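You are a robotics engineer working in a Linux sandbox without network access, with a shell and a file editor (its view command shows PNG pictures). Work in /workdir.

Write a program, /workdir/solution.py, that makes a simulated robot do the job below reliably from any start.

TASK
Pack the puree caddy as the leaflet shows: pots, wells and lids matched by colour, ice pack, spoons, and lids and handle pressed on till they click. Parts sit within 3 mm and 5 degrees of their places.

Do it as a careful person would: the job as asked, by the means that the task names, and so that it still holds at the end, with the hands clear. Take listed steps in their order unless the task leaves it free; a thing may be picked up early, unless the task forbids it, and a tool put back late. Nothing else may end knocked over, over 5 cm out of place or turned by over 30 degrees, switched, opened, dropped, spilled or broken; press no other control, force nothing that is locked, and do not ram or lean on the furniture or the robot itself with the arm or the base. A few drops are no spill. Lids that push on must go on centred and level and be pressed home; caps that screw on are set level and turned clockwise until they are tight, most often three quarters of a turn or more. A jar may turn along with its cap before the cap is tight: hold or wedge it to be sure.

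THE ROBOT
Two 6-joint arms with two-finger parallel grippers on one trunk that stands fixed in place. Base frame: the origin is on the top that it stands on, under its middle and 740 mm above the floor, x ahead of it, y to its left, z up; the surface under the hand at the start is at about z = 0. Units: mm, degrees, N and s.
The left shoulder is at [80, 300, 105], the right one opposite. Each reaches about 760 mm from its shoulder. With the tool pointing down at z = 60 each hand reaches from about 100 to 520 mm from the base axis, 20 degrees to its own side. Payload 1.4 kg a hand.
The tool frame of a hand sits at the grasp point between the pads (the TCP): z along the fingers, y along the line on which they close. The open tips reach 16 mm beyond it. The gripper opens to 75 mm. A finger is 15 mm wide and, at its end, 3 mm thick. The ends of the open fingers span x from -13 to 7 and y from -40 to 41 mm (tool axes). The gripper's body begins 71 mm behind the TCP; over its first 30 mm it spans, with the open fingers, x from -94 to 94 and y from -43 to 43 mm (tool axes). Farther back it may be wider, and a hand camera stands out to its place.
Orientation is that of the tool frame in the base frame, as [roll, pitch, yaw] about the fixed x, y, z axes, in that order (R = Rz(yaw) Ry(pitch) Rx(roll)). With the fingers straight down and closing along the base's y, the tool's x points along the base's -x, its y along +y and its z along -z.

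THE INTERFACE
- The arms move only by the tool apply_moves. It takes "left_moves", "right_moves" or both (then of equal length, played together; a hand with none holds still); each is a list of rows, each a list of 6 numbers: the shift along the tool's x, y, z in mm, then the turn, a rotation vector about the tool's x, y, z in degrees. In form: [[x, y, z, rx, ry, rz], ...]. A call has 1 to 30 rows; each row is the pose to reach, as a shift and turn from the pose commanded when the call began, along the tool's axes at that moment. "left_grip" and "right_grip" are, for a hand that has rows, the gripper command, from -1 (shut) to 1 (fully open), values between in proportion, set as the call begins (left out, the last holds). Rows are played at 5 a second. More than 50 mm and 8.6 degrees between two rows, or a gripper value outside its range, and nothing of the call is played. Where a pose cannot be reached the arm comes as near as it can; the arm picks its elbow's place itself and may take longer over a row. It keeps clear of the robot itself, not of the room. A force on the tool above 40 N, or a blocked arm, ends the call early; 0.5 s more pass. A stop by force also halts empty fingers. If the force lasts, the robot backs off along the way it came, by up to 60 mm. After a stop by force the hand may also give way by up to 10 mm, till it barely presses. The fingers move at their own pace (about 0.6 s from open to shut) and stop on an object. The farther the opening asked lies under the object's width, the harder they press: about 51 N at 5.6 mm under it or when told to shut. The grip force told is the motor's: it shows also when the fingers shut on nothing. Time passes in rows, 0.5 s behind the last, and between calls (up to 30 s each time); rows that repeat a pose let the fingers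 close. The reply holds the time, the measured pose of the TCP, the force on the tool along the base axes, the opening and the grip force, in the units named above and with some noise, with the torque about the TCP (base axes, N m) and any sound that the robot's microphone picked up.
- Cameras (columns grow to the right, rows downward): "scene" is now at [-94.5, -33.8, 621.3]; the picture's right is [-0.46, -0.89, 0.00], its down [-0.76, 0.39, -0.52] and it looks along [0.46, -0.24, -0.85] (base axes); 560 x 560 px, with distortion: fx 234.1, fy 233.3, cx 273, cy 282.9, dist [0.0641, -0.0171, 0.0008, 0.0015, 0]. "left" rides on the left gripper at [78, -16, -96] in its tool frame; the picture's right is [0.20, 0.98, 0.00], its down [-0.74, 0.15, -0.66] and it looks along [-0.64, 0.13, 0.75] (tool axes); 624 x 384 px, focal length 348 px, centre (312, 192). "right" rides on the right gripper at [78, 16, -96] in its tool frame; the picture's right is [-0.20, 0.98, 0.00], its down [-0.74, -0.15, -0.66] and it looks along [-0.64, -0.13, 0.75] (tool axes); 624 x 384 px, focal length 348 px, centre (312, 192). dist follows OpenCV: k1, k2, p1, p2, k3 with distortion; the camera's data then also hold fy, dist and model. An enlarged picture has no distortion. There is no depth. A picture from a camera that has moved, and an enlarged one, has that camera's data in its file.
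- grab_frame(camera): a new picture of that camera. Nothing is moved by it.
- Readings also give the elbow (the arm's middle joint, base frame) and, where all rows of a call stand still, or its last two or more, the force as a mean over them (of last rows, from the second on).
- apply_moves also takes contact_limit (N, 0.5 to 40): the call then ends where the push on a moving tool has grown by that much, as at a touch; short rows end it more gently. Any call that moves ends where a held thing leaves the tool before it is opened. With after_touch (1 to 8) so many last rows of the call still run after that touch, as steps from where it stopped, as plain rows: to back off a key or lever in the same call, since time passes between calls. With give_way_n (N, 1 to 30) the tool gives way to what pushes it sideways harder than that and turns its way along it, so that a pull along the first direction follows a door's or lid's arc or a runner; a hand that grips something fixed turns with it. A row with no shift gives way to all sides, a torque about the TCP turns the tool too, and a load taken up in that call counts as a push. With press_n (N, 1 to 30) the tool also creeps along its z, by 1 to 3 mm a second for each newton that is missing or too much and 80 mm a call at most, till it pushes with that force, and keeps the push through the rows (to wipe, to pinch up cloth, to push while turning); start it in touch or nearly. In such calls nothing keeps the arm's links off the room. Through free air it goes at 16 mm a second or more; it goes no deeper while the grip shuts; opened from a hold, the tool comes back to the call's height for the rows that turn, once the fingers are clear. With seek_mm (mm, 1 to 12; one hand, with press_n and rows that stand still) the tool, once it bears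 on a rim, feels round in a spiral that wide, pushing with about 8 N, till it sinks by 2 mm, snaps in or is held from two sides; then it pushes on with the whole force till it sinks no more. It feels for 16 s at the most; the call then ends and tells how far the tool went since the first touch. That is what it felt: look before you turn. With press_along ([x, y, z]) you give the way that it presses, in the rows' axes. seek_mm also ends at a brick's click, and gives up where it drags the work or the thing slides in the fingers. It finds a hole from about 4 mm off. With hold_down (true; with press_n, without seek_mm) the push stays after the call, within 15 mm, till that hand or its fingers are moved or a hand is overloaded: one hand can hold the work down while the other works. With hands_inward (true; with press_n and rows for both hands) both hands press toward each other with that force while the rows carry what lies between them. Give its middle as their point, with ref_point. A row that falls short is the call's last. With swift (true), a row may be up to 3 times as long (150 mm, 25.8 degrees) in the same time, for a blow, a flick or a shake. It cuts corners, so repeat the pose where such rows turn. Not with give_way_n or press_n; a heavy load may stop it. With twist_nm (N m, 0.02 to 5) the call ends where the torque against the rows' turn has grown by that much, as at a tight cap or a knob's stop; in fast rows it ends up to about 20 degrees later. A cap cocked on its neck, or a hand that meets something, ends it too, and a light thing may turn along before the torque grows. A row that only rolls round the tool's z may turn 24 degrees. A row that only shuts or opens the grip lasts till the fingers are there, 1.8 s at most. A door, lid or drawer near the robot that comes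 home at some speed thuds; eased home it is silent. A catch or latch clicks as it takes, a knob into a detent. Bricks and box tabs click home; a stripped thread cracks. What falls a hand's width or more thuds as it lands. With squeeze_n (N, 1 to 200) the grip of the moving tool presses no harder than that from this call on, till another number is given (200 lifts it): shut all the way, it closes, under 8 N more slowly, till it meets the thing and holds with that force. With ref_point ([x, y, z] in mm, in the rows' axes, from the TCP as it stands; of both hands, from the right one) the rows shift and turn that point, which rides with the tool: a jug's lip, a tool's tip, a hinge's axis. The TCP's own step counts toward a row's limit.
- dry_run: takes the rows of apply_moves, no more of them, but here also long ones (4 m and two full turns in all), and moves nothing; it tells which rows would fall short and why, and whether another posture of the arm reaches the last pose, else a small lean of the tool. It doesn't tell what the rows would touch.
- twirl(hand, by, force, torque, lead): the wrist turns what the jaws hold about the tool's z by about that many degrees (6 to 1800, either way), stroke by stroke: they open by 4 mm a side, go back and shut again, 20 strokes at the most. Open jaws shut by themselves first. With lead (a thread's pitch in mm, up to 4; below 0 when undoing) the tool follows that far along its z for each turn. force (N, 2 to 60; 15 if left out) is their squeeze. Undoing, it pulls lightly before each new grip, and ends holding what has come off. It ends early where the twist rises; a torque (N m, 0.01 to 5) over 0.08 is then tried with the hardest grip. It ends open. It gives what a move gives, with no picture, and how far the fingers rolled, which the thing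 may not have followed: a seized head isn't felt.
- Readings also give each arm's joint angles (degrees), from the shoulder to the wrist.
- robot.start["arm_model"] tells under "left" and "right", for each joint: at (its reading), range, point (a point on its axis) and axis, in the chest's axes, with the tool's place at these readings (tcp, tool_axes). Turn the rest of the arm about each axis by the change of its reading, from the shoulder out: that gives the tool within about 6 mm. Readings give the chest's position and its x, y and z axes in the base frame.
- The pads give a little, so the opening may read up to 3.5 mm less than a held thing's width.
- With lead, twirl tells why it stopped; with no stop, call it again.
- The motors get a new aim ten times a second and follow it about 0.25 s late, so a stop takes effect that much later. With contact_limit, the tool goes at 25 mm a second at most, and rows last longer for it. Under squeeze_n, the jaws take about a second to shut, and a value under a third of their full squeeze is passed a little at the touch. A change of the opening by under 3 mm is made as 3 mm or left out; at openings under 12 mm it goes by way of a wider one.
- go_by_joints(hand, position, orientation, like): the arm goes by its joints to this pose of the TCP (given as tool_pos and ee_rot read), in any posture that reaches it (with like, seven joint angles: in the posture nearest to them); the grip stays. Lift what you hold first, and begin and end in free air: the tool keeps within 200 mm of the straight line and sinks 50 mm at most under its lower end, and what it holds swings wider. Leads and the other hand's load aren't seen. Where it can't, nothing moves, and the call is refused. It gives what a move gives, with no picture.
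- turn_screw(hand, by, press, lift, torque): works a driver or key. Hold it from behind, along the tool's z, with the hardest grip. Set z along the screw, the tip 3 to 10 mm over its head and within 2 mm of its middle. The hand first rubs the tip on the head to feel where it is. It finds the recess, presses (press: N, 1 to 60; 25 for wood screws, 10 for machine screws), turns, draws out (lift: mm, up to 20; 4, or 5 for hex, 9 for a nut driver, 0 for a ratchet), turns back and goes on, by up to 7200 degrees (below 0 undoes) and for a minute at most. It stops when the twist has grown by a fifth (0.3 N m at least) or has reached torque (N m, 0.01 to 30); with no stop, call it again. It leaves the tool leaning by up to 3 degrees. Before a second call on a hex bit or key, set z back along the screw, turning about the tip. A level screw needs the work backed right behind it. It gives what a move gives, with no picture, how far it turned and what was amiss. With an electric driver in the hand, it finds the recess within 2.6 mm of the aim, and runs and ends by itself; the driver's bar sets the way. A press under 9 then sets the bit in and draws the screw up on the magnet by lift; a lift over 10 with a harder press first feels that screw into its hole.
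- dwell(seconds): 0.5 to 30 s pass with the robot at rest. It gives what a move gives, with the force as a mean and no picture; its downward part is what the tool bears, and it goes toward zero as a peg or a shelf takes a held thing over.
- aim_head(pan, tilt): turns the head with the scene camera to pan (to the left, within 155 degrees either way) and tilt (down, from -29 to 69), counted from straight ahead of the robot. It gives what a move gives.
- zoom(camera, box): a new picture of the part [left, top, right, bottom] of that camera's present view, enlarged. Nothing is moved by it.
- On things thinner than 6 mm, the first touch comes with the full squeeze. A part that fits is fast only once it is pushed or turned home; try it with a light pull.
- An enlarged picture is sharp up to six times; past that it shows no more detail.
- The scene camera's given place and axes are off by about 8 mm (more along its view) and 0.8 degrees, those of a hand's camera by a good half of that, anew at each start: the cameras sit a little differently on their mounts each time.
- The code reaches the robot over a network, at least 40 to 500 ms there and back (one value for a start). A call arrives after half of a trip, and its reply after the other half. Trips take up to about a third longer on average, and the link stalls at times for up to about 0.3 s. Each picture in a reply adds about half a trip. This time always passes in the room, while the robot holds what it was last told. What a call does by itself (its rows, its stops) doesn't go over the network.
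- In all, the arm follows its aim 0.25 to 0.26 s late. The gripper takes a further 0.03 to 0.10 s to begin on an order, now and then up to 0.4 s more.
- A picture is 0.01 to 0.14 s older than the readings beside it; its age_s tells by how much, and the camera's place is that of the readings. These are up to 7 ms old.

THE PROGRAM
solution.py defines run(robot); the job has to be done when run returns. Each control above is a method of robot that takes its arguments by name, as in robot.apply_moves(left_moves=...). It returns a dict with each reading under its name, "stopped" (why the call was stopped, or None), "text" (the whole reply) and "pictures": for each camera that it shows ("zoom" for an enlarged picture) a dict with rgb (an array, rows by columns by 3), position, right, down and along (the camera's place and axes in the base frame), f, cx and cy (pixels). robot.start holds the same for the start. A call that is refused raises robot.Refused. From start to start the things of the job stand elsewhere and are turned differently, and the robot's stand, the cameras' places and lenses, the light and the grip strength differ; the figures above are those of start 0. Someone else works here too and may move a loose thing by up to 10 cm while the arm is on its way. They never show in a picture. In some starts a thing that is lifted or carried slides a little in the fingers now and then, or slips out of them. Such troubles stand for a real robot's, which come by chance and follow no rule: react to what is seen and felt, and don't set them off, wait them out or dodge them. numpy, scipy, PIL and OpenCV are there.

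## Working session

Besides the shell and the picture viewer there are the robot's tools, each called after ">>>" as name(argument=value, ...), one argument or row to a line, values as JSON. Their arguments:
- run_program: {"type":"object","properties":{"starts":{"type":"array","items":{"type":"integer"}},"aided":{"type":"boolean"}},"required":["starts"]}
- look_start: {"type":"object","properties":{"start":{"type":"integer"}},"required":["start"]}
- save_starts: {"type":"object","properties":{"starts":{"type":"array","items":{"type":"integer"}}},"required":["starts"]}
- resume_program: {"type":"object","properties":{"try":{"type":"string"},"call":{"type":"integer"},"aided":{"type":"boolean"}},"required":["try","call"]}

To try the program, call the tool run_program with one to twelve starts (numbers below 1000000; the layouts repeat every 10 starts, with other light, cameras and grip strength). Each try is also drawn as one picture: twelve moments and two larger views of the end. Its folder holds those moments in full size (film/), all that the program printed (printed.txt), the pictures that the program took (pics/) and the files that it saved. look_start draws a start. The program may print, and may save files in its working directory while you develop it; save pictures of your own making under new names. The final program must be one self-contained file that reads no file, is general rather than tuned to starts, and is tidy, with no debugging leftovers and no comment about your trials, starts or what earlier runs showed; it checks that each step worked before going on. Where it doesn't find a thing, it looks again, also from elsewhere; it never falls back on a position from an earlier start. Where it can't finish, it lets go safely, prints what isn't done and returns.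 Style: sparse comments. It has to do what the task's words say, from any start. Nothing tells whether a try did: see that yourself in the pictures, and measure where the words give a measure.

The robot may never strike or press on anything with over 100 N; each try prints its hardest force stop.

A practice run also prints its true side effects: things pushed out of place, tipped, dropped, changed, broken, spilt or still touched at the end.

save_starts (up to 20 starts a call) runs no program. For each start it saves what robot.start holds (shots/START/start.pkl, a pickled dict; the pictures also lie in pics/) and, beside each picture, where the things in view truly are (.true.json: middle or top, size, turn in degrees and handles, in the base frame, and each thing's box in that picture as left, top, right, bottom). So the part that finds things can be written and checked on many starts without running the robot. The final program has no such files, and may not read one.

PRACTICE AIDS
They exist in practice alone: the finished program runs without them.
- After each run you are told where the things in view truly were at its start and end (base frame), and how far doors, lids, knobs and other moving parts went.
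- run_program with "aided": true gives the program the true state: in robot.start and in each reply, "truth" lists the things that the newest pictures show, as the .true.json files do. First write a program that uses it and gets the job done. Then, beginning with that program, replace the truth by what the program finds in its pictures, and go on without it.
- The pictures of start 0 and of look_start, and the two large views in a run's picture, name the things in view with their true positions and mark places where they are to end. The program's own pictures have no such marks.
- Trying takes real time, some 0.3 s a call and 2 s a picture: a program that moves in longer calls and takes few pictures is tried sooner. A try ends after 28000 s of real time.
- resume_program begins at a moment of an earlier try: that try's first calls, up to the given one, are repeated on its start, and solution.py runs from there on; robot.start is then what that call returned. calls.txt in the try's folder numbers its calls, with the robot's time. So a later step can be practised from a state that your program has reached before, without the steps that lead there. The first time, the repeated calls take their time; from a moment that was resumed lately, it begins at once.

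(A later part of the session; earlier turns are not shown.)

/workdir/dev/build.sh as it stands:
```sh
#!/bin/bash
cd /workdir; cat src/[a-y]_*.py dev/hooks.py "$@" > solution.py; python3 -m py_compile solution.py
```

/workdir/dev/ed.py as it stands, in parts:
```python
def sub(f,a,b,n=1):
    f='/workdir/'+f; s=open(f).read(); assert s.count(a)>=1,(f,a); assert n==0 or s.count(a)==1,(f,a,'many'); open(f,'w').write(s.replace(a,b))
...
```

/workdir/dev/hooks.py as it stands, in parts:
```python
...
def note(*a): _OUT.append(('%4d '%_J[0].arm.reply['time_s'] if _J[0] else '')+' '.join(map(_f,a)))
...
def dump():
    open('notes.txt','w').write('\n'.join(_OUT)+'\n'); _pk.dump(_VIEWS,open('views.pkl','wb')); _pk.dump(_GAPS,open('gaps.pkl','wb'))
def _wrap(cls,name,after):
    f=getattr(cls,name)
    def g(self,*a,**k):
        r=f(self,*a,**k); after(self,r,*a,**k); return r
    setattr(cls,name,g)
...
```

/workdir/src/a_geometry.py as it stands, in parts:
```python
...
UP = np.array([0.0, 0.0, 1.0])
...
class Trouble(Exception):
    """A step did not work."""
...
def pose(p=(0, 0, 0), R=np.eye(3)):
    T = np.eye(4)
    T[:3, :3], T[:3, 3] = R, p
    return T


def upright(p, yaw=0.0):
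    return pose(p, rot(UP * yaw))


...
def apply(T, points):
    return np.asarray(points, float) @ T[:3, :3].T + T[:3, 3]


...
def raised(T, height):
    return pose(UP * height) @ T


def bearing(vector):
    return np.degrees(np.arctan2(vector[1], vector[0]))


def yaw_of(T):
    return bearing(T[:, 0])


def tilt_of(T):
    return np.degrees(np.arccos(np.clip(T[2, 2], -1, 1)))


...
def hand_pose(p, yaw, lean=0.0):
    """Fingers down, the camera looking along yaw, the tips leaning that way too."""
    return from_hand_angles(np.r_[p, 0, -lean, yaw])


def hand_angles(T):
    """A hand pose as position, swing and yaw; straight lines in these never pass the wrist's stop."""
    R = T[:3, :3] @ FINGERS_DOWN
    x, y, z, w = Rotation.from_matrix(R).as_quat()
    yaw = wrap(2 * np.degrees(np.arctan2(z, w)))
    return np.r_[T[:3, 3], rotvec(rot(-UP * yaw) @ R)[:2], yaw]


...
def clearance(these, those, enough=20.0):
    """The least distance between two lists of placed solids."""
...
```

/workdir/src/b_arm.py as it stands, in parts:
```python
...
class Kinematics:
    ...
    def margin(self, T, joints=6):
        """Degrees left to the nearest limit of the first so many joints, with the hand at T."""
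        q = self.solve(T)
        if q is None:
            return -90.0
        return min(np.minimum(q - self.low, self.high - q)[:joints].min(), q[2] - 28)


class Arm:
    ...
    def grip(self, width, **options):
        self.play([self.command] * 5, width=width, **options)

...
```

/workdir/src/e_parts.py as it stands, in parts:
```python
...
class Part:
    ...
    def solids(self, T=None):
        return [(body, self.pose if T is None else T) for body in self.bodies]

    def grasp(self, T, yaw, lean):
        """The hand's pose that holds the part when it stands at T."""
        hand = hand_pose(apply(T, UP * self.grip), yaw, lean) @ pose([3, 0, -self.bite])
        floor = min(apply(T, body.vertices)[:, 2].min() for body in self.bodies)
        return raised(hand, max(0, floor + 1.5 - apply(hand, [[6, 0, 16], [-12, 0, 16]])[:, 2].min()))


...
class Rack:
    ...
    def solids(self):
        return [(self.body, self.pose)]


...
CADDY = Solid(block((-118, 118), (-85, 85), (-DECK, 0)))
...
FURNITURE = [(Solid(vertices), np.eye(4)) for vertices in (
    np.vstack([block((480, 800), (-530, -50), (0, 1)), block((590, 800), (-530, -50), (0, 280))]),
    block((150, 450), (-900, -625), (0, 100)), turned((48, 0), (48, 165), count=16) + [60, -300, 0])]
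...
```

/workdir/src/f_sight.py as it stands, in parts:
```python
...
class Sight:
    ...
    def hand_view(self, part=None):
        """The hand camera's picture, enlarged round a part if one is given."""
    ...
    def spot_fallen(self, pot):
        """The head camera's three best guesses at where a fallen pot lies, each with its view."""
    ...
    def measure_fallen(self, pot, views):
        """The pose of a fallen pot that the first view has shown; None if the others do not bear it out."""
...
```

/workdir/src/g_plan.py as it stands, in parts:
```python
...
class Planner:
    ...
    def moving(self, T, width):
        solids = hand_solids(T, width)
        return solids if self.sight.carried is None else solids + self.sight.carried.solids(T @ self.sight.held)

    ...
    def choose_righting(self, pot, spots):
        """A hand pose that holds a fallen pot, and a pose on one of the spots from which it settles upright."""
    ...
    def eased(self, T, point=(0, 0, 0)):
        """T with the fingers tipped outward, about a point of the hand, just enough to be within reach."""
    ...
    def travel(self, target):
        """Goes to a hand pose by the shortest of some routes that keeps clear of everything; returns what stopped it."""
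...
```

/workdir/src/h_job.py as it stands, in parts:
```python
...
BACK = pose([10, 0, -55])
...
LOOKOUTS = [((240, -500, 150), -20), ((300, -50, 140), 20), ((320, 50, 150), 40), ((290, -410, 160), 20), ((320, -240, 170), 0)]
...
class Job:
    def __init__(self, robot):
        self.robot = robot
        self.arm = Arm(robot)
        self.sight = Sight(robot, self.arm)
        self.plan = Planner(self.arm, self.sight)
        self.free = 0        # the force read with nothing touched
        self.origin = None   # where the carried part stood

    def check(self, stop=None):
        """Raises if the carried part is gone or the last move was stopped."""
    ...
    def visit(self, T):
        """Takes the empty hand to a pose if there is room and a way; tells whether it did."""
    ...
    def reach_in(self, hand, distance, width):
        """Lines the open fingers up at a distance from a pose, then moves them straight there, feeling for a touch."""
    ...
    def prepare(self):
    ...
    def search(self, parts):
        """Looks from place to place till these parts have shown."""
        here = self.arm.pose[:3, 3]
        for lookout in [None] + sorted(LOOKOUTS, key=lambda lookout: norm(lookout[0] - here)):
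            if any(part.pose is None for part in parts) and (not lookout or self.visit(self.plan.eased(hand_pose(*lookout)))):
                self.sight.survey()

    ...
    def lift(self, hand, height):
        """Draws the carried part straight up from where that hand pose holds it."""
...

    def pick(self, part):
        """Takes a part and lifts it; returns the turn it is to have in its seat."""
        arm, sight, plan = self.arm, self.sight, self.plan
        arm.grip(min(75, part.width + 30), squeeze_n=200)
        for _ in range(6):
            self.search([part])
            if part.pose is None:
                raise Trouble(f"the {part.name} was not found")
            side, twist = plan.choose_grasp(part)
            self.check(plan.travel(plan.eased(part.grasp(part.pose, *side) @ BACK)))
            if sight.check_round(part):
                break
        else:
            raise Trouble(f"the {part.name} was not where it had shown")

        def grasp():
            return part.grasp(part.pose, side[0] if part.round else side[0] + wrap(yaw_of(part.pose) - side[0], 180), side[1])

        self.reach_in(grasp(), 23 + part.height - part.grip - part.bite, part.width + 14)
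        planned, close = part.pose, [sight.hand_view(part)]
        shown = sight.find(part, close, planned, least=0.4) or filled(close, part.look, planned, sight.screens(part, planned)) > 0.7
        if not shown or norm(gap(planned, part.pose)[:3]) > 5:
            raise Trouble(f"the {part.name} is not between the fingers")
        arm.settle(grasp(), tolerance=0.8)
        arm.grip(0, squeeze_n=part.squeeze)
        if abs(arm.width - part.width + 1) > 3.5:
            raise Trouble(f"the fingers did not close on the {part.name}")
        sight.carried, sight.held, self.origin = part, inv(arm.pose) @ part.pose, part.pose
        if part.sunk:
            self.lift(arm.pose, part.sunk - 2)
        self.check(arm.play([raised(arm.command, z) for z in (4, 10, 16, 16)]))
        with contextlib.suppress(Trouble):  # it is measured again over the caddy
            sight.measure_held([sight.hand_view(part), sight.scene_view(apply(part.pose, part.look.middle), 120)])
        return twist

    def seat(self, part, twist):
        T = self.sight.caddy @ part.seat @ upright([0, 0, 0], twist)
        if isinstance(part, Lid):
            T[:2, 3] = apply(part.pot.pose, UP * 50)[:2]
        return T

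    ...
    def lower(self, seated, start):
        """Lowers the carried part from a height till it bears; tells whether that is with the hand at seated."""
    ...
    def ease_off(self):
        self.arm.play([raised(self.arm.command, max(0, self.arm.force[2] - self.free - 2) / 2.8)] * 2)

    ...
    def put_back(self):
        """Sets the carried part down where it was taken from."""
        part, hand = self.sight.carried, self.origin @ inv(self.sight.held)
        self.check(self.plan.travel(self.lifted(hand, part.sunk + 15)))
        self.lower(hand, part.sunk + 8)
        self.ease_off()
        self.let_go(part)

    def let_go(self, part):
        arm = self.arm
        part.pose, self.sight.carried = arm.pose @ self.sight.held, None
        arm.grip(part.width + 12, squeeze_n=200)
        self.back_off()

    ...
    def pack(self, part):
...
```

```bash
cd /workdir && cat src/c_vision.py src/d_caddy.py; cat dev/ed.py dev/sum.py dev/fallen.py
```

```text
# ---------------------------------------------------------------- pictures

# Hue, its spread and the saturation range, as seen against the caddy's deck.
TINTS = {"orange": (29, 8, 0.8, 2), "yellow": (45, 7, 0.62, 2), "green": (88, 24, 0.35, 2), "purple": (280, 40, 0.25, 2),
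         "carrot": (29, 8, 0.78, 2), "banana": (44, 7, 0.5, 2), "pea": (74, 13, 0.55, 2), "plum": (326, 25, 0.5, 2),
         "carrot wall": (23, 7, 0.4, 2), "banana wall": (43, 5.5, 0.3, 2), "pea wall": (71, 16, 0.2, 2), "plum wall": (342, 32, 0.05, 2),
         "blue": (208, 35, 0.2, 2), "red": (8, 13, 0.7, 2), "grey": (0, 1e3, -1, 0.3)}


class View:
    """A picture and the pose of its camera."""

    def __init__(self, picture, fix=np.eye(4), mount=np.eye(4)):
        self.rgb = picture["rgb"].astype(np.float32)
        axes = np.array([picture["right"], picture["down"], picture["along"]]).T
        self.given = pose(picture["position"], Rotation.from_matrix(axes).as_matrix())
        self.T = fix @ self.given @ mount
        self.f, self.centre = picture["f"], np.array([picture["cx"], picture["cy"]])
        self.size = np.array(self.rgb.shape[1::-1])
        self.white, self.screens, self.trust = np.ones(3), [], 1.0

    def scale(self, points):
        """Pixels to the millimetre."""
        return self.f / np.maximum((points - self.T[:3, 3]) @ self.T[:3, 2], 20)

    def project(self, points, T=None):
        T = self.T if T is None else T
        c = (np.asarray(points) - T[:3, 3]) @ T[:3, :3]
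        return self.f * c[..., :2] / np.maximum(c[..., 2:], 1.0) + self.centre

    def on_plane(self, pixel, z):
        ray = self.T[:3, :3] @ np.r_[(pixel - self.centre) / self.f, 1]
        return self.T[:3, 3] + ray * (z - self.T[2, 3]) / min(ray[2], -1e-3)

    def slid(self, T, point, z):
        """T moved to the height z along the line of sight to one of its points."""
        ray = apply(T, point) - self.T[:3, 3]
        return pose(ray * (z - T[2, 3]) / min(ray[2], -1)) @ T

    def sample(self, pixels):
        """Colours at a grid of pixels; NaN outside the picture."""
        uv = (pixels - 0.5).astype(np.float32)
        return cv2.remap(self.rgb, uv[..., 0], uv[..., 1], cv2.INTER_LINEAR, borderValue=(np.nan,) * 3)

    def shows(self, points, screens=()):
        """Which of the points lie in the picture and are not hidden."""
        pixels = self.project(points)
        shown = ((pixels > 4) & (pixels < self.size - 4)).all(1) & ((points - self.T[:3, 3]) @ self.T[:3, 2] > 20)
        eye = self.T[:3, 3]
        screens = [*screens, *self.screens]
        if screens and shown.any():
            rays = (points[shown] - eye) / norm(points[shown] - eye, axis=1, keepdims=True)
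            middles = np.array([T[:3] @ solid.middle for solid, T in screens]) - eye
            misses = (middles ** 2).sum(1) - ((middles @ rays.T).max(1).clip(0)) ** 2
            for (solid, T), miss in zip(screens, misses):
                if miss < (solid.radius + 2) ** 2:
                    shown[shown] = ~solid.hides((points[shown] - T[:3, 3]) @ T[:3, :3], (eye - T[:3, 3]) @ T[:3, :3], 1.0)
        return shown

    def colours(self, points, T=None):
        return self.sample(self.project(points, T))

    def likeness(self, colours, tint):
        """How much colours of this picture look like a tint, from 0 to 1."""
        hue, saturation, value = cv2.split(cv2.cvtColor(np.nan_to_num(colours / self.white).astype(np.float32), cv2.COLOR_RGB2HSV))
        if tint == "dark":
            return np.clip(1.1 - value, 0, 1)
        wanted, spread, low, high = TINTS[tint]
        burnt = (colours[..., 0] > 245) & (hue < 90)  # overexposed red reads too yellow
        hue = np.where(burnt, np.clip(wanted, hue * min(1, 200 / self.white[0]), hue), hue)
        within = np.clip(np.minimum(saturation - low, high - saturation) / 0.3 + 0.5, 0, 1)
        return np.exp(-(wrap(hue - wanted) / spread) ** 2) * within * np.clip(value / 0.06 - 0.5, 0, 1)


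class Look:
    """How a thing shows: convex pieces, each with a tint, as their "union", their "overlap" or "each" alone."""

    def __init__(self, pieces, mode="union"):
        self.pieces, self.mode = pieces, mode
        self.middle = np.vstack([vertices for vertices, _ in pieces]).mean(0)

    def outline(self, view, T, spacing=2.0):
        """Per piece: points of the part on the outline, the outward normals in the picture, the tint."""
        eye, rims = apply(inv(T), view.T[:3, 3]), []
        for vertices, _ in self.pieces:
            uv = view.project(apply(T, vertices))
            corners = vertices[cv2.convexHull(uv.astype(np.float32), returnPoints=False)[:, 0]] - eye
            rims.append((corners, np.cross(np.roll(corners, -1, 0), corners)))
        for k, (corners, planes) in enumerate(rims):
            following = np.roll(corners, -1, 0)
            length = 2 * norm(planes, axis=1) / norm(corners + following, axis=1) + 1e-9
            ends = np.r_[0, np.cumsum(length)]
            s = np.linspace(0, ends[-1], max(int(ends[-1] / spacing), 8), endpoint=False)
            i = np.searchsorted(ends, s, "right") - 1
            points = corners[i] + (following[i] - corners[i]) * ((s - ends[i]) / length[i])[:, None]
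            keep = np.ones(len(s), bool)
            for _, other in rims[:k] + rims[k + 1:] if self.mode != "each" else ():
                outside = (points @ other.T / (norm(other, axis=1) + 1e-9)).max(1)
                keep &= outside > 0.5 if self.mode == "union" else outside < 0
            if self.pieces[k][1] and keep.any():
                normals = planes[i][keep] @ T[:3, :3].T @ view.T[:3, :2]
                yield points[keep] + eye, normals / norm(normals, axis=1, keepdims=True), self.pieces[k][1]


def edge_points(view, look, T, reach, screens):
    """Visible points of the outline, their normals and the pixels where an edge of the right colour shows."""
    found = [np.zeros((0, 8))]
    for points, normals, tint in look.outline(view, T):
        world = apply(T, points)
        pixels = view.project(world)
        keep = view.shows(world, screens)
        if not keep.any():
            continue
        points, normals, pixels = points[keep], normals[keep], pixels[keep]
        step = max(view.scale(world.mean(0)) * 0.2, 0.5)
        half = int(reach * view.scale(world.mean(0)) / step) + 7
        line = pixels[:, None] + normals[:, None] * (np.arange(-half, half + 1) * step)[:, None]
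        along = (normals[:, ::-1] * [1, -1])[:, None] * step
        c = np.mean([view.sample(line + k * along) for k in (-3, -1.5, 0, 1.5, 3)], axis=0)
        alike = view.likeness(gaussian_filter1d(c, 1.2, axis=1), tint)
        slope = np.nan_to_num(norm(gaussian_filter1d(c / view.white, 1.3, axis=1, order=1), axis=2))[:, 4:-4]
        drop = np.clip(alike[:, :-8] - alike[:, 8:], 0, 1) + (0.3 * alike[:, :-8] if tint == "grey" else 0)
        score = drop * np.sqrt(slope)
        score[:, 1:-1] *= (slope[:, 1:-1] >= slope[:, :-2]) & (slope[:, 1:-1] > slope[:, 2:])
        rows, j = np.arange(len(c)), score[:, 1:-1].argmax(1) + 1
        a, b, d = (slope[rows, j + k] for k in (-1, 0, 1))
        offset = (j + 4 - half + 0.5 * (a - d) / np.minimum(a - 2 * b + d, -1e-9)) * step
        offset[(score[rows, j] < 0.015) | (drop[rows, j] < 0.12)] = np.nan
        found.append(np.c_[points, normals, pixels + normals * offset[:, None], view.scale(world[keep])])
    found = np.vstack(found)
    return found[:, :3], found[:, 3:5], found[:, 5:7], found[:, 7]


def fit_outline(views, look, T, spread, frame=None, reach=5.0, screens=()):
    """Moves a part onto its outline in the views, by nudges of the given spread in a frame's axes.

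    Returns its pose, the share of the visible outline that was found there, and how long that is.
    """
    frame = pose(T[:3, 3]) if frame is None else frame
    free = np.flatnonzero(spread)
    basis = np.eye(6)[free] * np.array(spread, float)[free, None]
    local, x = inv(frame) @ T, np.zeros(len(free))

    def placed(x):
        return frame @ pose((x @ basis)[:3], rot((x @ basis)[3:])) @ local

    def misses(x):
        P = placed(x)
        return np.concatenate([((v.project(apply(P, points)) - pixels) * normals).sum(1) / scale
                               for v, (points, normals, pixels, scale) in zip(views, edges)])

    for r in (reach, reach * 0.7, max(reach * 0.4, 1.5), 1.5):
        edges = [edge_points(v, look, placed(x), r, screens) for v in views]
        trust = np.concatenate([np.full(len(e[0]), v.trust) for v, e in zip(views, edges)])
        for soft in (r / 2, r / 3, r / 5, r / 5):
            miss = misses(x)
            J = np.nan_to_num(np.array([misses(x + 1e-3 * e) - miss for e in np.eye(len(x))]).T * 1e3)
            w = np.nan_to_num(trust / (1 + (miss / soft) ** 2) ** 2) / max(soft, 0.5) ** 2
            x = x - np.linalg.solve(J.T * w @ J + np.eye(len(x)), J.T * w @ np.nan_to_num(miss) + x)
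    good = abs(misses(x)) < np.where(trust < 1, 1.2, 0.7)
    return placed(x), good.sum() / max(len(good), 1), 2.0 * good.sum()


def match_outline(view, look, guesses, reach, screens=(), count=3):
    """Coarse poses, best first: the guesses slid by up to reach to where the part's colour ends at its outline."""
    alike = view.likeness(cv2.GaussianBlur(view.rgb, (0, 0), 1.5), look.pieces[0][1])
    cell = np.array([[x, y, 0] for x in np.arange(-24, 25, 4.0) for y in np.arange(-24, 25, 4.0)])
    tiles = 52 * np.arange(-np.ceil(reach / 52 - 0.5), np.ceil(reach / 52 - 0.5) + 1)
    found = []
    for guess, x, y in itertools.product(guesses, tiles, tiles):
        T = pose([x, y, 0]) @ guess
        if np.hypot(x, y) > reach + 36 or not view.shows(apply(T, look.middle) + cell[::12]).any():
            continue
        points, normals = (np.vstack(column) for column in list(zip(*look.outline(view, T, 6.0)))[:2])
        points = apply(T, points)
        shown = view.shows(points, screens)
        if shown.any():
            out = 3 * normals[shown] @ view.T[:3, :2].T
            uv = view.project(cell[:, None] + np.r_[points[shown] - out, points[shown] + out]).astype(np.float32)
            inner, outer = np.split(cv2.remap(alike, uv[..., 0], uv[..., 1], cv2.INTER_LINEAR), 2, axis=1)
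            total = (inner - outer).clip(0, 0.6).sum(1)
            found.append((total.max() / (len(shown) + shown.sum()), pose(cell[total.argmax()]) @ T))
    best = []
    for score, T in sorted(found, key=lambda item: -item[0]):
        if score > 0.02 and len(best) < count and all(norm(gap(T, other)) > 8 for other in best):
            best.append(T)
    return best


def filled(views, look, T, screens):
    """How much the inside of a part's outline has the part's colour, from 0 to 1."""
    alike = [[0]]
    for view, (vertices, tint) in itertools.product(views, look.pieces):
        points = apply(T, (vertices + vertices.mean(0)) / 2)
        points = points[view.shows(points, screens)]
        if tint and len(points):
            alike += list(view.likeness(view.colours(points[None]), tint))
    return np.concatenate(alike).mean()


def label_votes(view, T, screens):
    """For each degree that a pot may be turned from T: how well its label's ends show, and its lower edge."""
    angles = np.radians(np.arange(360.0) - 90)
    out = np.c_[np.cos(angles), np.sin(angles), 0 * angles]
    heights = np.arange(21, 40, 0.5)
    sights = apply(inv(T), view.T[:3, 3])[:2] - 25 * out[:, :2]
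    weight = np.clip(((out[:, :2] * sights).sum(1) / norm(sights, axis=1) - 0.25) / 0.35, 0, 1)
    for z in (20, 40):
        weight *= view.shows(apply(T, 25 * out + UP * z), screens)
    c = np.nan_to_num(view.colours(apply(T, 25 * out + UP * heights[:, None, None])) / view.white)[..., 1:]
    c = np.log(cv2.morphologyEx(cv2.blur(c, (3, 2)), cv2.MORPH_CLOSE, np.ones((7, 15))) + 0.04)
    label, below = c[14:33].mean(0), c[:6].mean(0)
    steps = np.array([np.roll(x, -3, 0) - np.roll(x, 3, 0) for x in (label, label - below)])
    sure = np.minimum(np.roll(weight, 3), np.roll(weight, -3))
    begins, stops = (np.clip((sign * steps).min(0).max(1), 0, 0.5) * sure for sign in (1, -1))
    edge = np.clip((c[8:19] - c[2:13]).max((0, 2)) - 0.16, -0.1, 0.1) * weight
    return np.array([gaussian_filter1d(np.roll(begins, 49) + np.roll(stops, -49), 1.5, mode="wrap"),
                     np.convolve(np.r_[edge[-49:], edge, edge[:49]], np.ones(99), "valid")])

# ---------------------------------------------------------------- the caddy

DECK = 30.0
WELLS = np.array([[-42, 50, 0], [42, 50, 0], [-42, -50, 0], [42, -50, 0]], float)
RING = 29.5
HUES = {"orange": (1, -0.3, -0.7), "green": (-0.3, 1, -0.7), "purple": (0.3, -1, 0.7), "yellow": (0.6, 0.4, -1)}
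BARE = np.array([[[x, y, 0] for x in (-104, -92, -80, 0, 80) for y in (-72, -60, -32, -22, 22, 32, 60, 72)]], float)
# Where the hand looks at the caddy from to calibrate: shift from its middle, height, yaw and lean.
TOUR = [(-80, -130, 130, 50, 0), (-60, -80, 80, 45, -8), (-10, -110, 100, 90, 18), (10, -60, 110, 90, 0),
        (45, -30, 85, 95, -10), (0, -30, 100, 60, 15), (-40, -20, 75, 25, 0), (-80, 0, 145, 0, 0),
        (-60, 0, 70, 0, -12), (-50, 0, 100, 0, 22), (-30, 40, 85, -40, 0), (45, 40, 90, -85, -10),
        (25, 60, 95, -80, 18), (40, 140, 125, -65, 0), (20, 100, 130, -62, 18), (-40, 110, 120, -45, 15)]


def match_caddy(view, near, reach, turn):
    """Coarse pose of the caddy's deck within reach and turn of a guess."""
    step = 2.0

    def grid(half):
        x, y = np.meshgrid(np.arange(-half[0], half[0] + 1, step), np.arange(-half[1], half[1] + 1, step))
        return np.dstack([x, y, 0 * x])

    g = grid((128, 94))
    template = (abs(g[..., 0]) < 118) & (abs(g[..., 1]) < 85) & ~((abs(g[..., 0]) < 56) & (abs(g[..., 1]) < 11))
    for well in WELLS:
        template &= norm(g - well, axis=2) > RING
    template = cv2.GaussianBlur(template.astype(np.float32), (0, 0), 1)
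    area = grid((128 + reach, 94 + reach))
    best = (-1, near)
    for angle in np.arange(-turn, turn + 1, 2.0):
        T = nudge(near, np.r_[0, 0, 0, 0, 0, angle])
        c = view.colours(apply(T, area))
        seen = ~np.isnan(c[..., 0])
        if seen.sum() < 2000:
            continue
        pale = np.minimum(c[..., 0], c[..., 2]) - 0.3 * abs(c[..., 0] - c[..., 1])
        pale = np.where(seen, pale, pale[seen].mean()).astype(np.float32)
        _, score, _, (i, j) = cv2.minMaxLoc(cv2.matchTemplate(pale, template, cv2.TM_CCOEFF_NORMED))
        if score > best[0]:
            best = (score, T @ pose([i * step - reach, j * step - reach, 0]))
    return best[1]


def deck_colour(view, caddy):
    c = view.colours(apply(caddy, BARE))[0]
    c = c[~np.isnan(c[:, 0])]
    if len(c) < 6:
        return view.white
    white = np.median(c[c[:, 2] >= np.percentile(c[:, 2], 60)], axis=0)
    return np.where(white > 250, 255 + 15 * (white > 250).sum(), white)


def ring_colours(view, caddy):
    """The colour of each well's ring."""
    scores = []
    for well in WELLS:
        c = view.colours(apply(caddy, well + np.array([circle(r) for r in np.arange(24, 35, 0.5)]))) / view.white
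        chroma = np.nan_to_num(c - c.mean(2, keepdims=True))
        tint = np.median(chroma[norm(chroma, axis=2).argmax(0), np.arange(48)], axis=0)
        scores.append({name: tint @ hue / norm(hue) / (norm(tint) + 1e-6) for name, hue in HUES.items()})
    return max(itertools.permutations(HUES), key=lambda names: sum(s[n] for s, n in zip(scores, names)))


def caddy_look(colours):
    corners = [turned((12, -DECK), (12, 0)) + [x, y, 0] for x in (-106, 106) for y in (-73, 73)]
    rings = [(circle(31) + well, colour) for well, colour in zip(WELLS, colours)]
    holes = [(circle(6, -1.5, 24) + [x, y, 0], "dark") for x, y in ((100, 52), (100, -52), (82, 0), (-82, 0))]
    return Look([(np.vstack(corners), "grey")] + rings + holes, "each")


def sub(f,a,b,n=1):
    f='/workdir/'+f; s=open(f).read(); assert s.count(a)>=1,(f,a); assert n==0 or s.count(a)==1,(f,a,'many'); open(f,'w').write(s.replace(a,b))
def between(f,a,b,new):
    f='/workdir/'+f; s=open(f).read(); i=s.index(a); j=s.index(b,i) if b else len(s); open(f,'w').write(s[:i]+new+s[j:])
import sys,glob,re
for d in sorted(glob.glob(f'/workdir/runs/{sys.argv[1]}*')):
    try: L=open(d+'/notes.txt').read().split('\n')
    except Exception: print(d,'no notes'); continue
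    print('#',d.split('/')[-1],[l[5:90] for l in L if l[5:8]=='cal' or 'DONE' in l]); part=''; ins=[]
    for k,l in enumerate(L):
        if ' == ' in l: part=l.split(' == ')[1].split(' [')[0]
        if '!!' in l and 'Traceback' not in l:
            if 'moved' in l and not 'None' in l:
                v=[float(x) for x in re.findall(r'\[(.*?)\]',l)[0].split(',')]
                if max(map(abs,v))<8: continue
            print(l[:5]+part[:8]+l[7:].replace('stopped in row','row').replace('; the commanded pose is now the measured one','').replace(' (right hand)','')[:170])
        if 'Traceback' in l: print('TRACE',L[-2][:150],[x.strip()[19:] for x in L[k:] if 'File' in x][-2:])
        if 'inspect' in l and '[' in l:
            v=[float(x) for x in re.findall(r'\[(.*?)\]',l)[0].split(',')]; r=l.split('] ')[1].split()
            if max(map(abs,v))>1.8 or float(r[0])<.7: print(l[:5]+part[:8],l[5:])
from lib import *
def cases():
    out=[]
    for run in ('031_start1','031_start5','031_start6'):
        vs=load(run); pots=pickle.load(open(f'/workdir/runs/{run}/pots.pkl','rb'))
        true_caddy={'1':(279,-237),'5':(284,-240),'6':(293,-243)}[run[-1]]
        near=[v for v in vs if v.tag=='near']; sur=[v for v in vs if v.tag=='survey'][-3:]; hand=[v for v in vs if v.tag=='hand']
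        for t,n in zip(pots,near):
            c=np.array(t['centre'])+np.r_[n.caddy[:2,3]-true_caddy,0]
            hs=[h for h in hand if norm(h.hand[:2,3]-t['centre'][:2])<20]
            out.append(dict(run=run,name=t['name'].replace(' puree',''),c=c,tilt=t['tilt'],near=n,survey=sur,hand=hs,all=vs))
    vs=load('030_start200')
    out.append(dict(run='030_start200',name='plum pot',c=np.array([318,-96,32.]),tilt=75,near=vs[63],survey=vs[62:65],hand=[vs[61],vs[69]],all=vs))
    return out
def crop(v,c,r=60,px=230,im=None):
    uv=v.project(c); h=int(v.scale(c)*r); im=np.pad(u8(v,1.2) if im is None else im,((h+300,h+300),(h+300,h+300),(0,0))); x,y=(uv+h+300).astype(int)
    return cv2.resize(im[y-h:y+h,x-h:x+h],(px,px),interpolation=cv2.INTER_CUBIC)
```

```bash
cd /workdir/dev && cat > /tmp/e1.py <<'EOF'
from ed import *
sub('src/h_job.py','''        self.origin = None   # where the carried part stood
''','''        self.origin = None   # where the carried part stood
        self.spots = []      # where pots have stood
''')
sub('src/h_job.py','''    def pick(self, part):
''','''    def find_fallen(self, pot):
        """Looks for a pot that lies anyhow: with the head camera, then from close by."""
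        sight = self.sight
        for lookout in LOOKOUTS[:3]:
            self.visit(self.plan.eased(hand_pose(*lookout)))
            for view, pot.pose in sight.spot_fallen(pot):
                over, views = apply(pot.pose, pot.flank.middle) * [1, 1, 0] + UP * 135, [view]
                for turn in (-60, 0, 60):
                    if self.visit(self.plan.eased(hand_pose(over, bearing(over - self.arm.kin.base) + turn))):
                        views.append(sight.hand_view())
                pot.pose = sight.measure_fallen(pot, views)
                if pot.pose is not None:
                    return

    def stand_up(self, pot):
        """Takes a fallen pot by its flanks and sets it on its foot."""
        arm, sight, plan = self.arm, self.sight, self.plan
        try:
            hand, spot = plan.choose_righting(pot, self.spots + list(apply(sight.caddy, [[-88, 0, 0], [88, 0, 0]])))
            arm.grip(75)
            self.check(plan.travel(plan.eased(hand @ BACK)))
            self.reach_in(hand, 35, 75)
            self.take_hold(pot, spot)
        except Trouble:
            pot.pose = None
            raise
        self.lift(arm.pose, 30)
        self.put_back()

    def take_hold(self, part, origin):
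        arm, sight = self.arm, self.sight
        arm.grip(0, squeeze_n=part.squeeze)
        if abs(arm.width - part.width + 1) > 3.5:
            raise Trouble(f"the fingers did not close on the {part.name}")
        sight.carried, sight.held, self.origin = part, inv(arm.pose) @ part.pose, origin

    def pick(self, part):
''')
sub('src/h_job.py','''            self.search([part])
            if part.pose is None:
                raise Trouble(f"the {part.name} was not found")
''','''            self.search([part])
            if part.pose is None and isinstance(part, Pot):
                self.find_fallen(part)
            if part.pose is None:
                raise Trouble(f"the {part.name} was not found")
            if tilt_of(part.pose) > 12:
                self.stand_up(part)
''')
sub('src/h_job.py','''        arm.grip(0, squeeze_n=part.squeeze)
        if abs(arm.width - part.width + 1) > 3.5:
            raise Trouble(f"the fingers did not close on the {part.name}")
        sight.carried, sight.held, self.origin = part, inv(arm.pose) @ part.pose, part.pose
        if part.sunk:
            self.lift(arm.pose, part.sunk - 2)
''','''        self.take_hold(part, part.pose)
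        if part.sunk:
            self.lift(arm.pose, part.sunk - 2)
        elif isinstance(part, Pot):
            self.spots.append(part.pose[:3, 3])
''')
sub('src/h_job.py','''        self.lower(hand, part.sunk + 8)
        self.ease_off()
        self.let_go(part)
''','''        self.lower(hand, part.sunk + 8)
        self.ease_off()
        self.let_go(part)
        part.pose = upright(part.pose[:3, 3], yaw_of(part.pose))
''')
EOF
python3 /tmp/e1.py; grep -n "slip\|drop" -i ../runs/030_start200/printed.txt | head; cat ../runs/030_start200/notes.txt | grep -n '!!' | head -20
```

```text
1:Trying again: the plum pot slipped out of the fingers.
2:  15 !! cal [380.9,-239.,30.] -92.99 0 [-2.9,11.8]
21: 179 !! STOP stopped in row 8 (right hand): the held thing left the tool; the commanded pose is now the measured one [321.9,-189.9,104.5] [2.6,1.1,1.5] 20.40
22: 181 !! Trying again: the plum pot slipped out of the fingers.
29: 211 !! Trying again: the plum pot was not found.
36: 235 !! Trying again: the plum pot was not found.
43: 260 !! Trying again: the plum pot was not found.
50: 284 !! Trying again: the plum pot was not found.
57: 308 !! Trying again: the plum pot was not found.
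64: 332 !! Trying again: the plum pot was not found.
65: 337 !! Stopped: the plum pot could not be packed.
66: 342 !! Not packed: plum pot, banana pot, orange lid, green lid, purple lid, yellow lid, ice pack, far spoon, near spoon, handle.Traceback (most recent call last):
  File "/tmp/e1.py", line 1, in <module>
    from ed import *
ModuleNotFoundError: No module named 'ed'
```

```bash
cd /workdir/dev && cat >> /tmp/e1.py <<'EOF'
sub('src/h_job.py','''        part.pose = upright(part.pose[:3, 3], yaw_of(part.pose))
''','''        part.pose = upright([*part.pose[:2, 3], part.floor(self.origin)], yaw_of(part.pose))
''')
sub('src/e_parts.py','''    def grasp(self, T, yaw, lean):
''','''    def floor(self, T):
        return min(apply(T, body.vertices)[:, 2].min() for body in self.bodies)

    def grasp(self, T, yaw, lean):
''')
sub('src/e_parts.py','''        floor = min(apply(T, body.vertices)[:, 2].min() for body in self.bodies)
        return raised(hand, max(0, floor + 1.5''','''        return raised(hand, max(0, self.floor(T) + 1.5''')
sub('src/h_job.py','''        self.take_hold(part, part.pose)
        if part.sunk:
''','''        self.take_hold(part, part.pose)
        if clearance(part.solids(raised(part.pose, 8)), [(CADDY, sight.caddy)]) < 0.5:
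            part.sunk = part.depth
        if part.sunk:
''')
EOF
PYTHONPATH=. python3 /tmp/e1.py
cat > drop2.py <<'EOF'
import random
_wrap(Sight,'spot_fallen',lambda s,r,p:note('!! spot',*[np.r_[apply(T,p.flank.middle),tilt_of(T)].round() for v,T in r]))
_wrap(Sight,'measure_fallen',lambda s,r,p,v:note('!! fallen',len(v),None if r is None else np.r_[apply(r,p.flank.middle),tilt_of(r),bearing(r[:,2])]))
_wrap(Planner,'choose_righting',lambda s,r,p,v:note('!! righting',hand_angles(r[0]),r[1][:3,3],tilt_of(r[1]),hand_angles(r[1]@inv(p.pose)@r[0])))
_put=Job.put; _dropped=set()
def put(job,part,twist):
    S,arm=job.sight,job.arm
    if isinstance(part,Pot) and part not in _dropped:
        _dropped.add(part)
        st=job.robot.start
        rng=random.Random(int(abs(st['right_tool_pos'][0])*1000+st['pictures']['scene']['f']*100)+len(_dropped))
        a,b=job.origin[:3,3],job.seat(part,twist)[:3,3]
        for k in range(30):
            p=a+(b-a)*rng.uniform(0.3,1.0)
            yaw=bearing(p-arm.kin.base)+rng.uniform(-100,100); l=rng.choice((50,-50,40,-40))
            T=hand_pose((p[0],p[1],110),yaw,l)
            try:
                if arm.kin.margin(T)>2 and clearance(job.plan.moving(T,50),S.solids(part)+FURNITURE)>5 and not job.plan.travel(T): break
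            except Trouble: pass
        note('!! DROP',hand_angles(arm.pose))
        arm.grip(75,squeeze_n=200); S.carried=part.pose=None
        raise Trouble('dropped for the test')
    return _put(job,part,twist)
Job.put=put
def run(robot):
    job=Job(robot)
    try:
        job.prepare()
        for part in job.sight.parts[:4]: job.pack(part)
        note('DONE')
    except Exception: note('!!',_tb.format_exc())
    dump()
EOF
./build.sh dev/drop2.py && echo ok
```

```text
ok
```

>>> run_program(
  starts=[1,4,5,6],
)

```text
start 1: the program ran to its end; ended at 233 s after 202 calls; force stops 0; side effects: none; picture: runs/032_start1/film.png
truly, at the start (base frame, mm): puree caddy middle [279.0, -237.0, 15.0], turned -95.0 degrees; carrot puree pot middle [330.0, 59.0, 39.0], turned -112.0 degrees; pea puree pot middle [250.0, -41.0, 39.0], turned -92.0 degrees; plum puree pot middle [335.0, -37.0, 39.0], turned -72.0 degrees; banana puree pot middle [245.0, 55.0, 39.0], turned -52.0 degrees; ice pack middle [432.0, 16.0, 35.0], turned -87.0 degrees; feeding spoon middle [395.0, -440.0, 71.0], turned -90.0 degrees; feeding spoon middle [395.0, -520.0, 71.0], turned -90.0 degrees; orange pot lid middle [240.0, -528.0, 15.0], turned -90.0 degrees; green pot lid middle [325.0, -432.0, 15.0], turned -90.0 degrees; purple pot lid middle [240.0, -432.0, 15.0], turned -90.0 degrees; yellow pot lid middle [325.0, -528.0, 15.0], turned -90.0 degrees; caddy handle middle [437.0, -480.0, 70.0], turned -90.0 degrees; right caddy parts board middle [325.0, -480.0, 17.0], turned -90.0 degrees; small laundry bin middle [305.0, -735.0, 38.0], turned -90.0 degrees; orange t-shirt middle [317.0, -742.0, 33.0], its own corners (two of the hem, then the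 upper outer ends) [[262.0, -773.0, 6.0], [273.0, -707.0, 6.0], [298.0, -658.0, 8.0], [345.0, -766.0, 5.0]], the middle of its top edge [317.0, -680.0, 31.0], 21% lying open
truly, at the end (base frame, mm): puree caddy middle [279.0, -238.0, 15.0], turned -95.0 degrees; carrot puree pot middle [331.0, -201.0, 31.0], turned -96.0 degrees; pea puree pot middle [286.0, -166.0, 55.0], turned -20.0 degrees; plum puree pot middle [334.0, -29.0, 39.0], turned -76.0 degrees; banana puree pot middle [245.0, 55.0, 39.0], turned -52.0 degrees; ice pack middle [432.0, 16.0, 35.0], turned -87.0 degrees; feeding spoon middle [395.0, -440.0, 71.0], turned -90.0 degrees; feeding spoon middle [395.0, -520.0, 71.0], turned -90.0 degrees; orange pot lid middle [240.0, -528.0, 15.0], turned -90.0 degrees; green pot lid middle [325.0, -432.0, 15.0], turned -90.0 degrees; purple pot lid middle [240.0, -432.0, 15.0], turned -90.0 degrees; yellow pot lid middle [325.0, -528.0, 15.0], turned -90.0 degrees; left caddy parts board middle [332.0, 11.0, 7.0], turned -87.0 degrees; puree caddy leaflet middle [587.0, -229.0, 133.0], turned -90.0 degrees; right caddy parts board middle [325.0, -480.0, 17.0], turned -90.0 degrees
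Trying again: dropped for the test.
Trying again: dropped for the test.

start 4: the program ran to its end; ended at 375 s after 273 calls; force stops 0; side effects: none; picture: runs/032_start4/film.png
truly, at the start (base frame, mm): puree caddy middle [262.0, -242.0, 15.0], turned -89.0 degrees; carrot puree pot middle [315.0, 65.0, 39.0], turned -109.0 degrees; pea puree pot middle [240.0, -39.0, 39.0], turned -89.0 degrees; plum puree pot middle [325.0, -31.0, 39.0], turned -69.0 degrees; banana puree pot middle [230.0, 56.0, 39.0], turned -49.0 degrees; ice pack middle [419.0, 27.0, 35.0], turned -84.0 degrees; feeding spoon middle [392.0, -442.0, 71.0], turned -89.0 degrees; feeding spoon middle [393.0, -522.0, 71.0], turned -89.0 degrees; orange pot lid middle [238.0, -532.0, 15.0], turned -89.0 degrees; green pot lid middle [322.0, -435.0, 15.0], turned -89.0 degrees; purple pot lid middle [237.0, -436.0, 15.0], turned -89.0 degrees; yellow pot lid middle [323.0, -531.0, 15.0], turned -89.0 degrees; caddy handle middle [435.0, -481.0, 70.0], turned -89.0 degrees; right caddy parts board middle [323.0, -483.0, 17.0], turned -89.0 degrees; small laundry bin middle [305.0, -735.0, 38.0], turned -90.0 degrees; orange t-shirt middle [317.0, -742.0, 33.0], its own corners (two of the hem, then the upper outer ends) [[262.0, -773.0, 6.0], [273.0, -707.0, 6.0], [298.0, -658.0, 8.0], [345.0, -766.0, 5.0]], the middle of its top edge [317.0, -680.0, 31.0], 21% lying open
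truly, at the end (base frame, mm): puree caddy middle [262.0, -243.0, 15.0], turned -89.0 degrees; pea puree pot middle [312.0, -284.0, 31.0], turned 27.0 degrees; plum puree pot middle [287.0, -99.0, 34.0], turned -51.0 degrees; banana puree pot middle [230.0, 56.0, 39.0], turned -49.0 degrees; ice pack middle [419.0, 27.0, 35.0], turned -84.0 degrees; feeding spoon middle [392.0, -442.0, 71.0], turned -89.0 degrees; orange pot lid middle [238.0, -532.0, 15.0], turned -89.0 degrees; green pot lid middle [322.0, -435.0, 15.0], turned -89.0 degrees; purple pot lid middle [237.0, -436.0, 15.0], turned -89.0 degrees; yellow pot lid middle [323.0, -531.0, 15.0], turned -89.0 degrees; caddy handle middle [435.0, -481.0, 70.0], turned -89.0 degrees; left caddy parts board middle [320.0, 17.0, 7.0], turned -84.0 degrees; puree caddy leaflet middle [579.0, -275.0, 133.0], turned -88.0 degrees; right caddy parts board middle [323.0, -483.0, 17.0], turned -89.0 degrees
Trying again: dropped for the test.
Trying again: dropped for the test.
Trying again: dropped for the test.

start 5: the program ran to its end; ended at 109 s after 76 calls; force stops 0; side effects: none; picture: runs/032_start5/film.png
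truly, at the start (base frame, mm): puree caddy middle [284.0, -240.0, 15.0], turned -93.0 degrees; carrot puree pot middle [329.0, 63.0, 39.0], turned -112.0 degrees; pea puree pot middle [249.0, -37.0, 39.0], turned -92.0 degrees; plum puree pot middle [333.0, -33.0, 39.0], turned -72.0 degrees; banana puree pot middle [244.0, 59.0, 39.0], turned -52.0 degrees; ice pack middle [431.0, 20.0, 35.0], turned -87.0 degrees; feeding spoon middle [397.0, -448.0, 71.0], turned -89.0 degrees; feeding spoon middle [398.0, -528.0, 71.0], turned -89.0 degrees; orange pot lid middle [244.0, -539.0, 15.0], turned -89.0 degrees; green pot lid middle [327.0, -442.0, 15.0], turned -89.0 degrees; purple pot lid middle [242.0, -443.0, 15.0], turned -89.0 degrees; yellow pot lid middle [329.0, -537.0, 15.0], turned -89.0 degrees; caddy handle middle [440.0, -487.0, 70.0], turned -89.0 degrees; right caddy parts board middle [328.0, -490.0, 17.0], turned -89.0 degrees; small laundry bin middle [305.0, -735.0, 38.0], turned -90.0 degrees; orange t-shirt middle [317.0, -742.0, 33.0], its own corners (two of the hem, then the upper outer ends) [[262.0, -773.0, 6.0], [273.0, -707.0, 6.0], [298.0, -658.0, 8.0], [345.0, -766.0, 5.0]], the middle of its top edge [317.0, -680.0, 31.0], 21% lying open
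truly, at the end (base frame, mm): puree caddy middle [284.0, -240.0, 15.0], turned -93.0 degrees; carrot puree pot middle [334.0, -96.0, 34.0], turned -121.0 degrees; pea puree pot middle [249.0, -37.0, 39.0], turned -92.0 degrees; plum puree pot middle [333.0, -33.0, 39.0], turned -72.0 degrees; banana puree pot middle [244.0, 59.0, 39.0], turned -52.0 degrees; ice pack middle [431.0, 20.0, 35.0], turned -87.0 degrees; feeding spoon middle [397.0, -448.0, 71.0], turned -89.0 degrees; feeding spoon middle [398.0, -528.0, 71.0], turned -89.0 degrees; orange pot lid middle [244.0, -539.0, 15.0], turned -89.0 degrees; green pot lid middle [327.0, -442.0, 15.0], turned -89.0 degrees; purple pot lid middle [242.0, -443.0, 15.0], turned -89.0 degrees; caddy handle middle [440.0, -487.0, 70.0], turned -89.0 degrees; left caddy parts board middle [331.0, 15.0, 7.0], turned -87.0 degrees; puree caddy leaflet middle [594.0, -135.0, 133.0], turned -90.0 degrees; right caddy parts board middle [328.0, -490.0, 17.0], turned -89.0 degrees
Trying again: dropped for the test.

start 6: the program ran to its end; ended at 376 s after 302 calls; force stops 0; side effects: none; picture: runs/032_start6/film.png
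truly, at the start (base frame, mm): puree caddy middle [293.0, -243.0, 15.0], turned -90.0 degrees; carrot puree pot middle [338.0, 72.0, 39.0], turned -119.0 degrees; pea puree pot middle [247.0, -18.0, 39.0], turned -99.0 degrees; plum puree pot middle [332.0, -24.0, 39.0], turned -79.0 degrees; banana puree pot middle [254.0, 78.0, 39.0], turned -59.0 degrees; ice pack middle [435.0, 17.0, 35.0], turned -94.0 degrees; feeding spoon middle [393.0, -440.0, 71.0], turned -89.0 degrees; feeding spoon middle [394.0, -520.0, 71.0], turned -89.0 degrees; orange pot lid middle [239.0, -529.0, 15.0], turned -89.0 degrees; green pot lid middle [323.0, -432.0, 15.0], turned -89.0 degrees; purple pot lid middle [238.0, -433.0, 15.0], turned -89.0 degrees; yellow pot lid middle [324.0, -528.0, 15.0], turned -89.0 degrees; caddy handle middle [435.0, -479.0, 70.0], turned -89.0 degrees; right caddy parts board middle [323.0, -480.0, 17.0], turned -89.0 degrees; small laundry bin middle [305.0, -735.0, 38.0], turned -90.0 degrees; orange t-shirt middle [317.0, -742.0, 33.0], its own corners (two of the hem, then the upper outer ends) [[262.0, -773.0, 6.0], [273.0, -707.0, 6.0], [298.0, -658.0, 8.0], [345.0, -766.0, 5.0]], the middle of its top edge [317.0, -680.0, 31.0], 21% lying open
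truly, at the end (base frame, mm): puree caddy middle [293.0, -243.0, 15.0], turned -90.0 degrees; carrot puree pot middle [341.0, -201.0, 31.0], turned -90.0 degrees; pea puree pot middle [341.0, -281.0, 44.0], turned -170.0 degrees; plum puree pot middle [332.0, -24.0, 39.0], turned -79.0 degrees; banana puree pot middle [254.0, 78.0, 39.0], turned -59.0 degrees; ice pack middle [435.0, 17.0, 35.0], turned -94.0 degrees; feeding spoon middle [394.0, -520.0, 71.0], turned -89.0 degrees; orange pot lid middle [239.0, -529.0, 15.0], turned -89.0 degrees; purple pot lid middle [238.0, -433.0, 15.0], turned -89.0 degrees; yellow pot lid middle [324.0, -528.0, 15.0], turned -89.0 degrees; caddy handle middle [435.0, -479.0, 70.0], turned -89.0 degrees; left caddy parts board middle [335.0, 24.0, 7.0], turned -94.0 degrees; puree caddy leaflet middle [598.0, -338.0, 133.0], turned -95.0 degrees
Trying again: dropped for the test.
Trying again: dropped for the test.
Trying again: there is no room to take the pea pot.
Trying again: there is no room to take the pea pot.
Trying again: there is no room to take the pea pot.
Trying again: there is no room to take the pea pot.
Trying again: there is no room to take the pea pot.
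Trying again: there is no room to take the pea pot.
```

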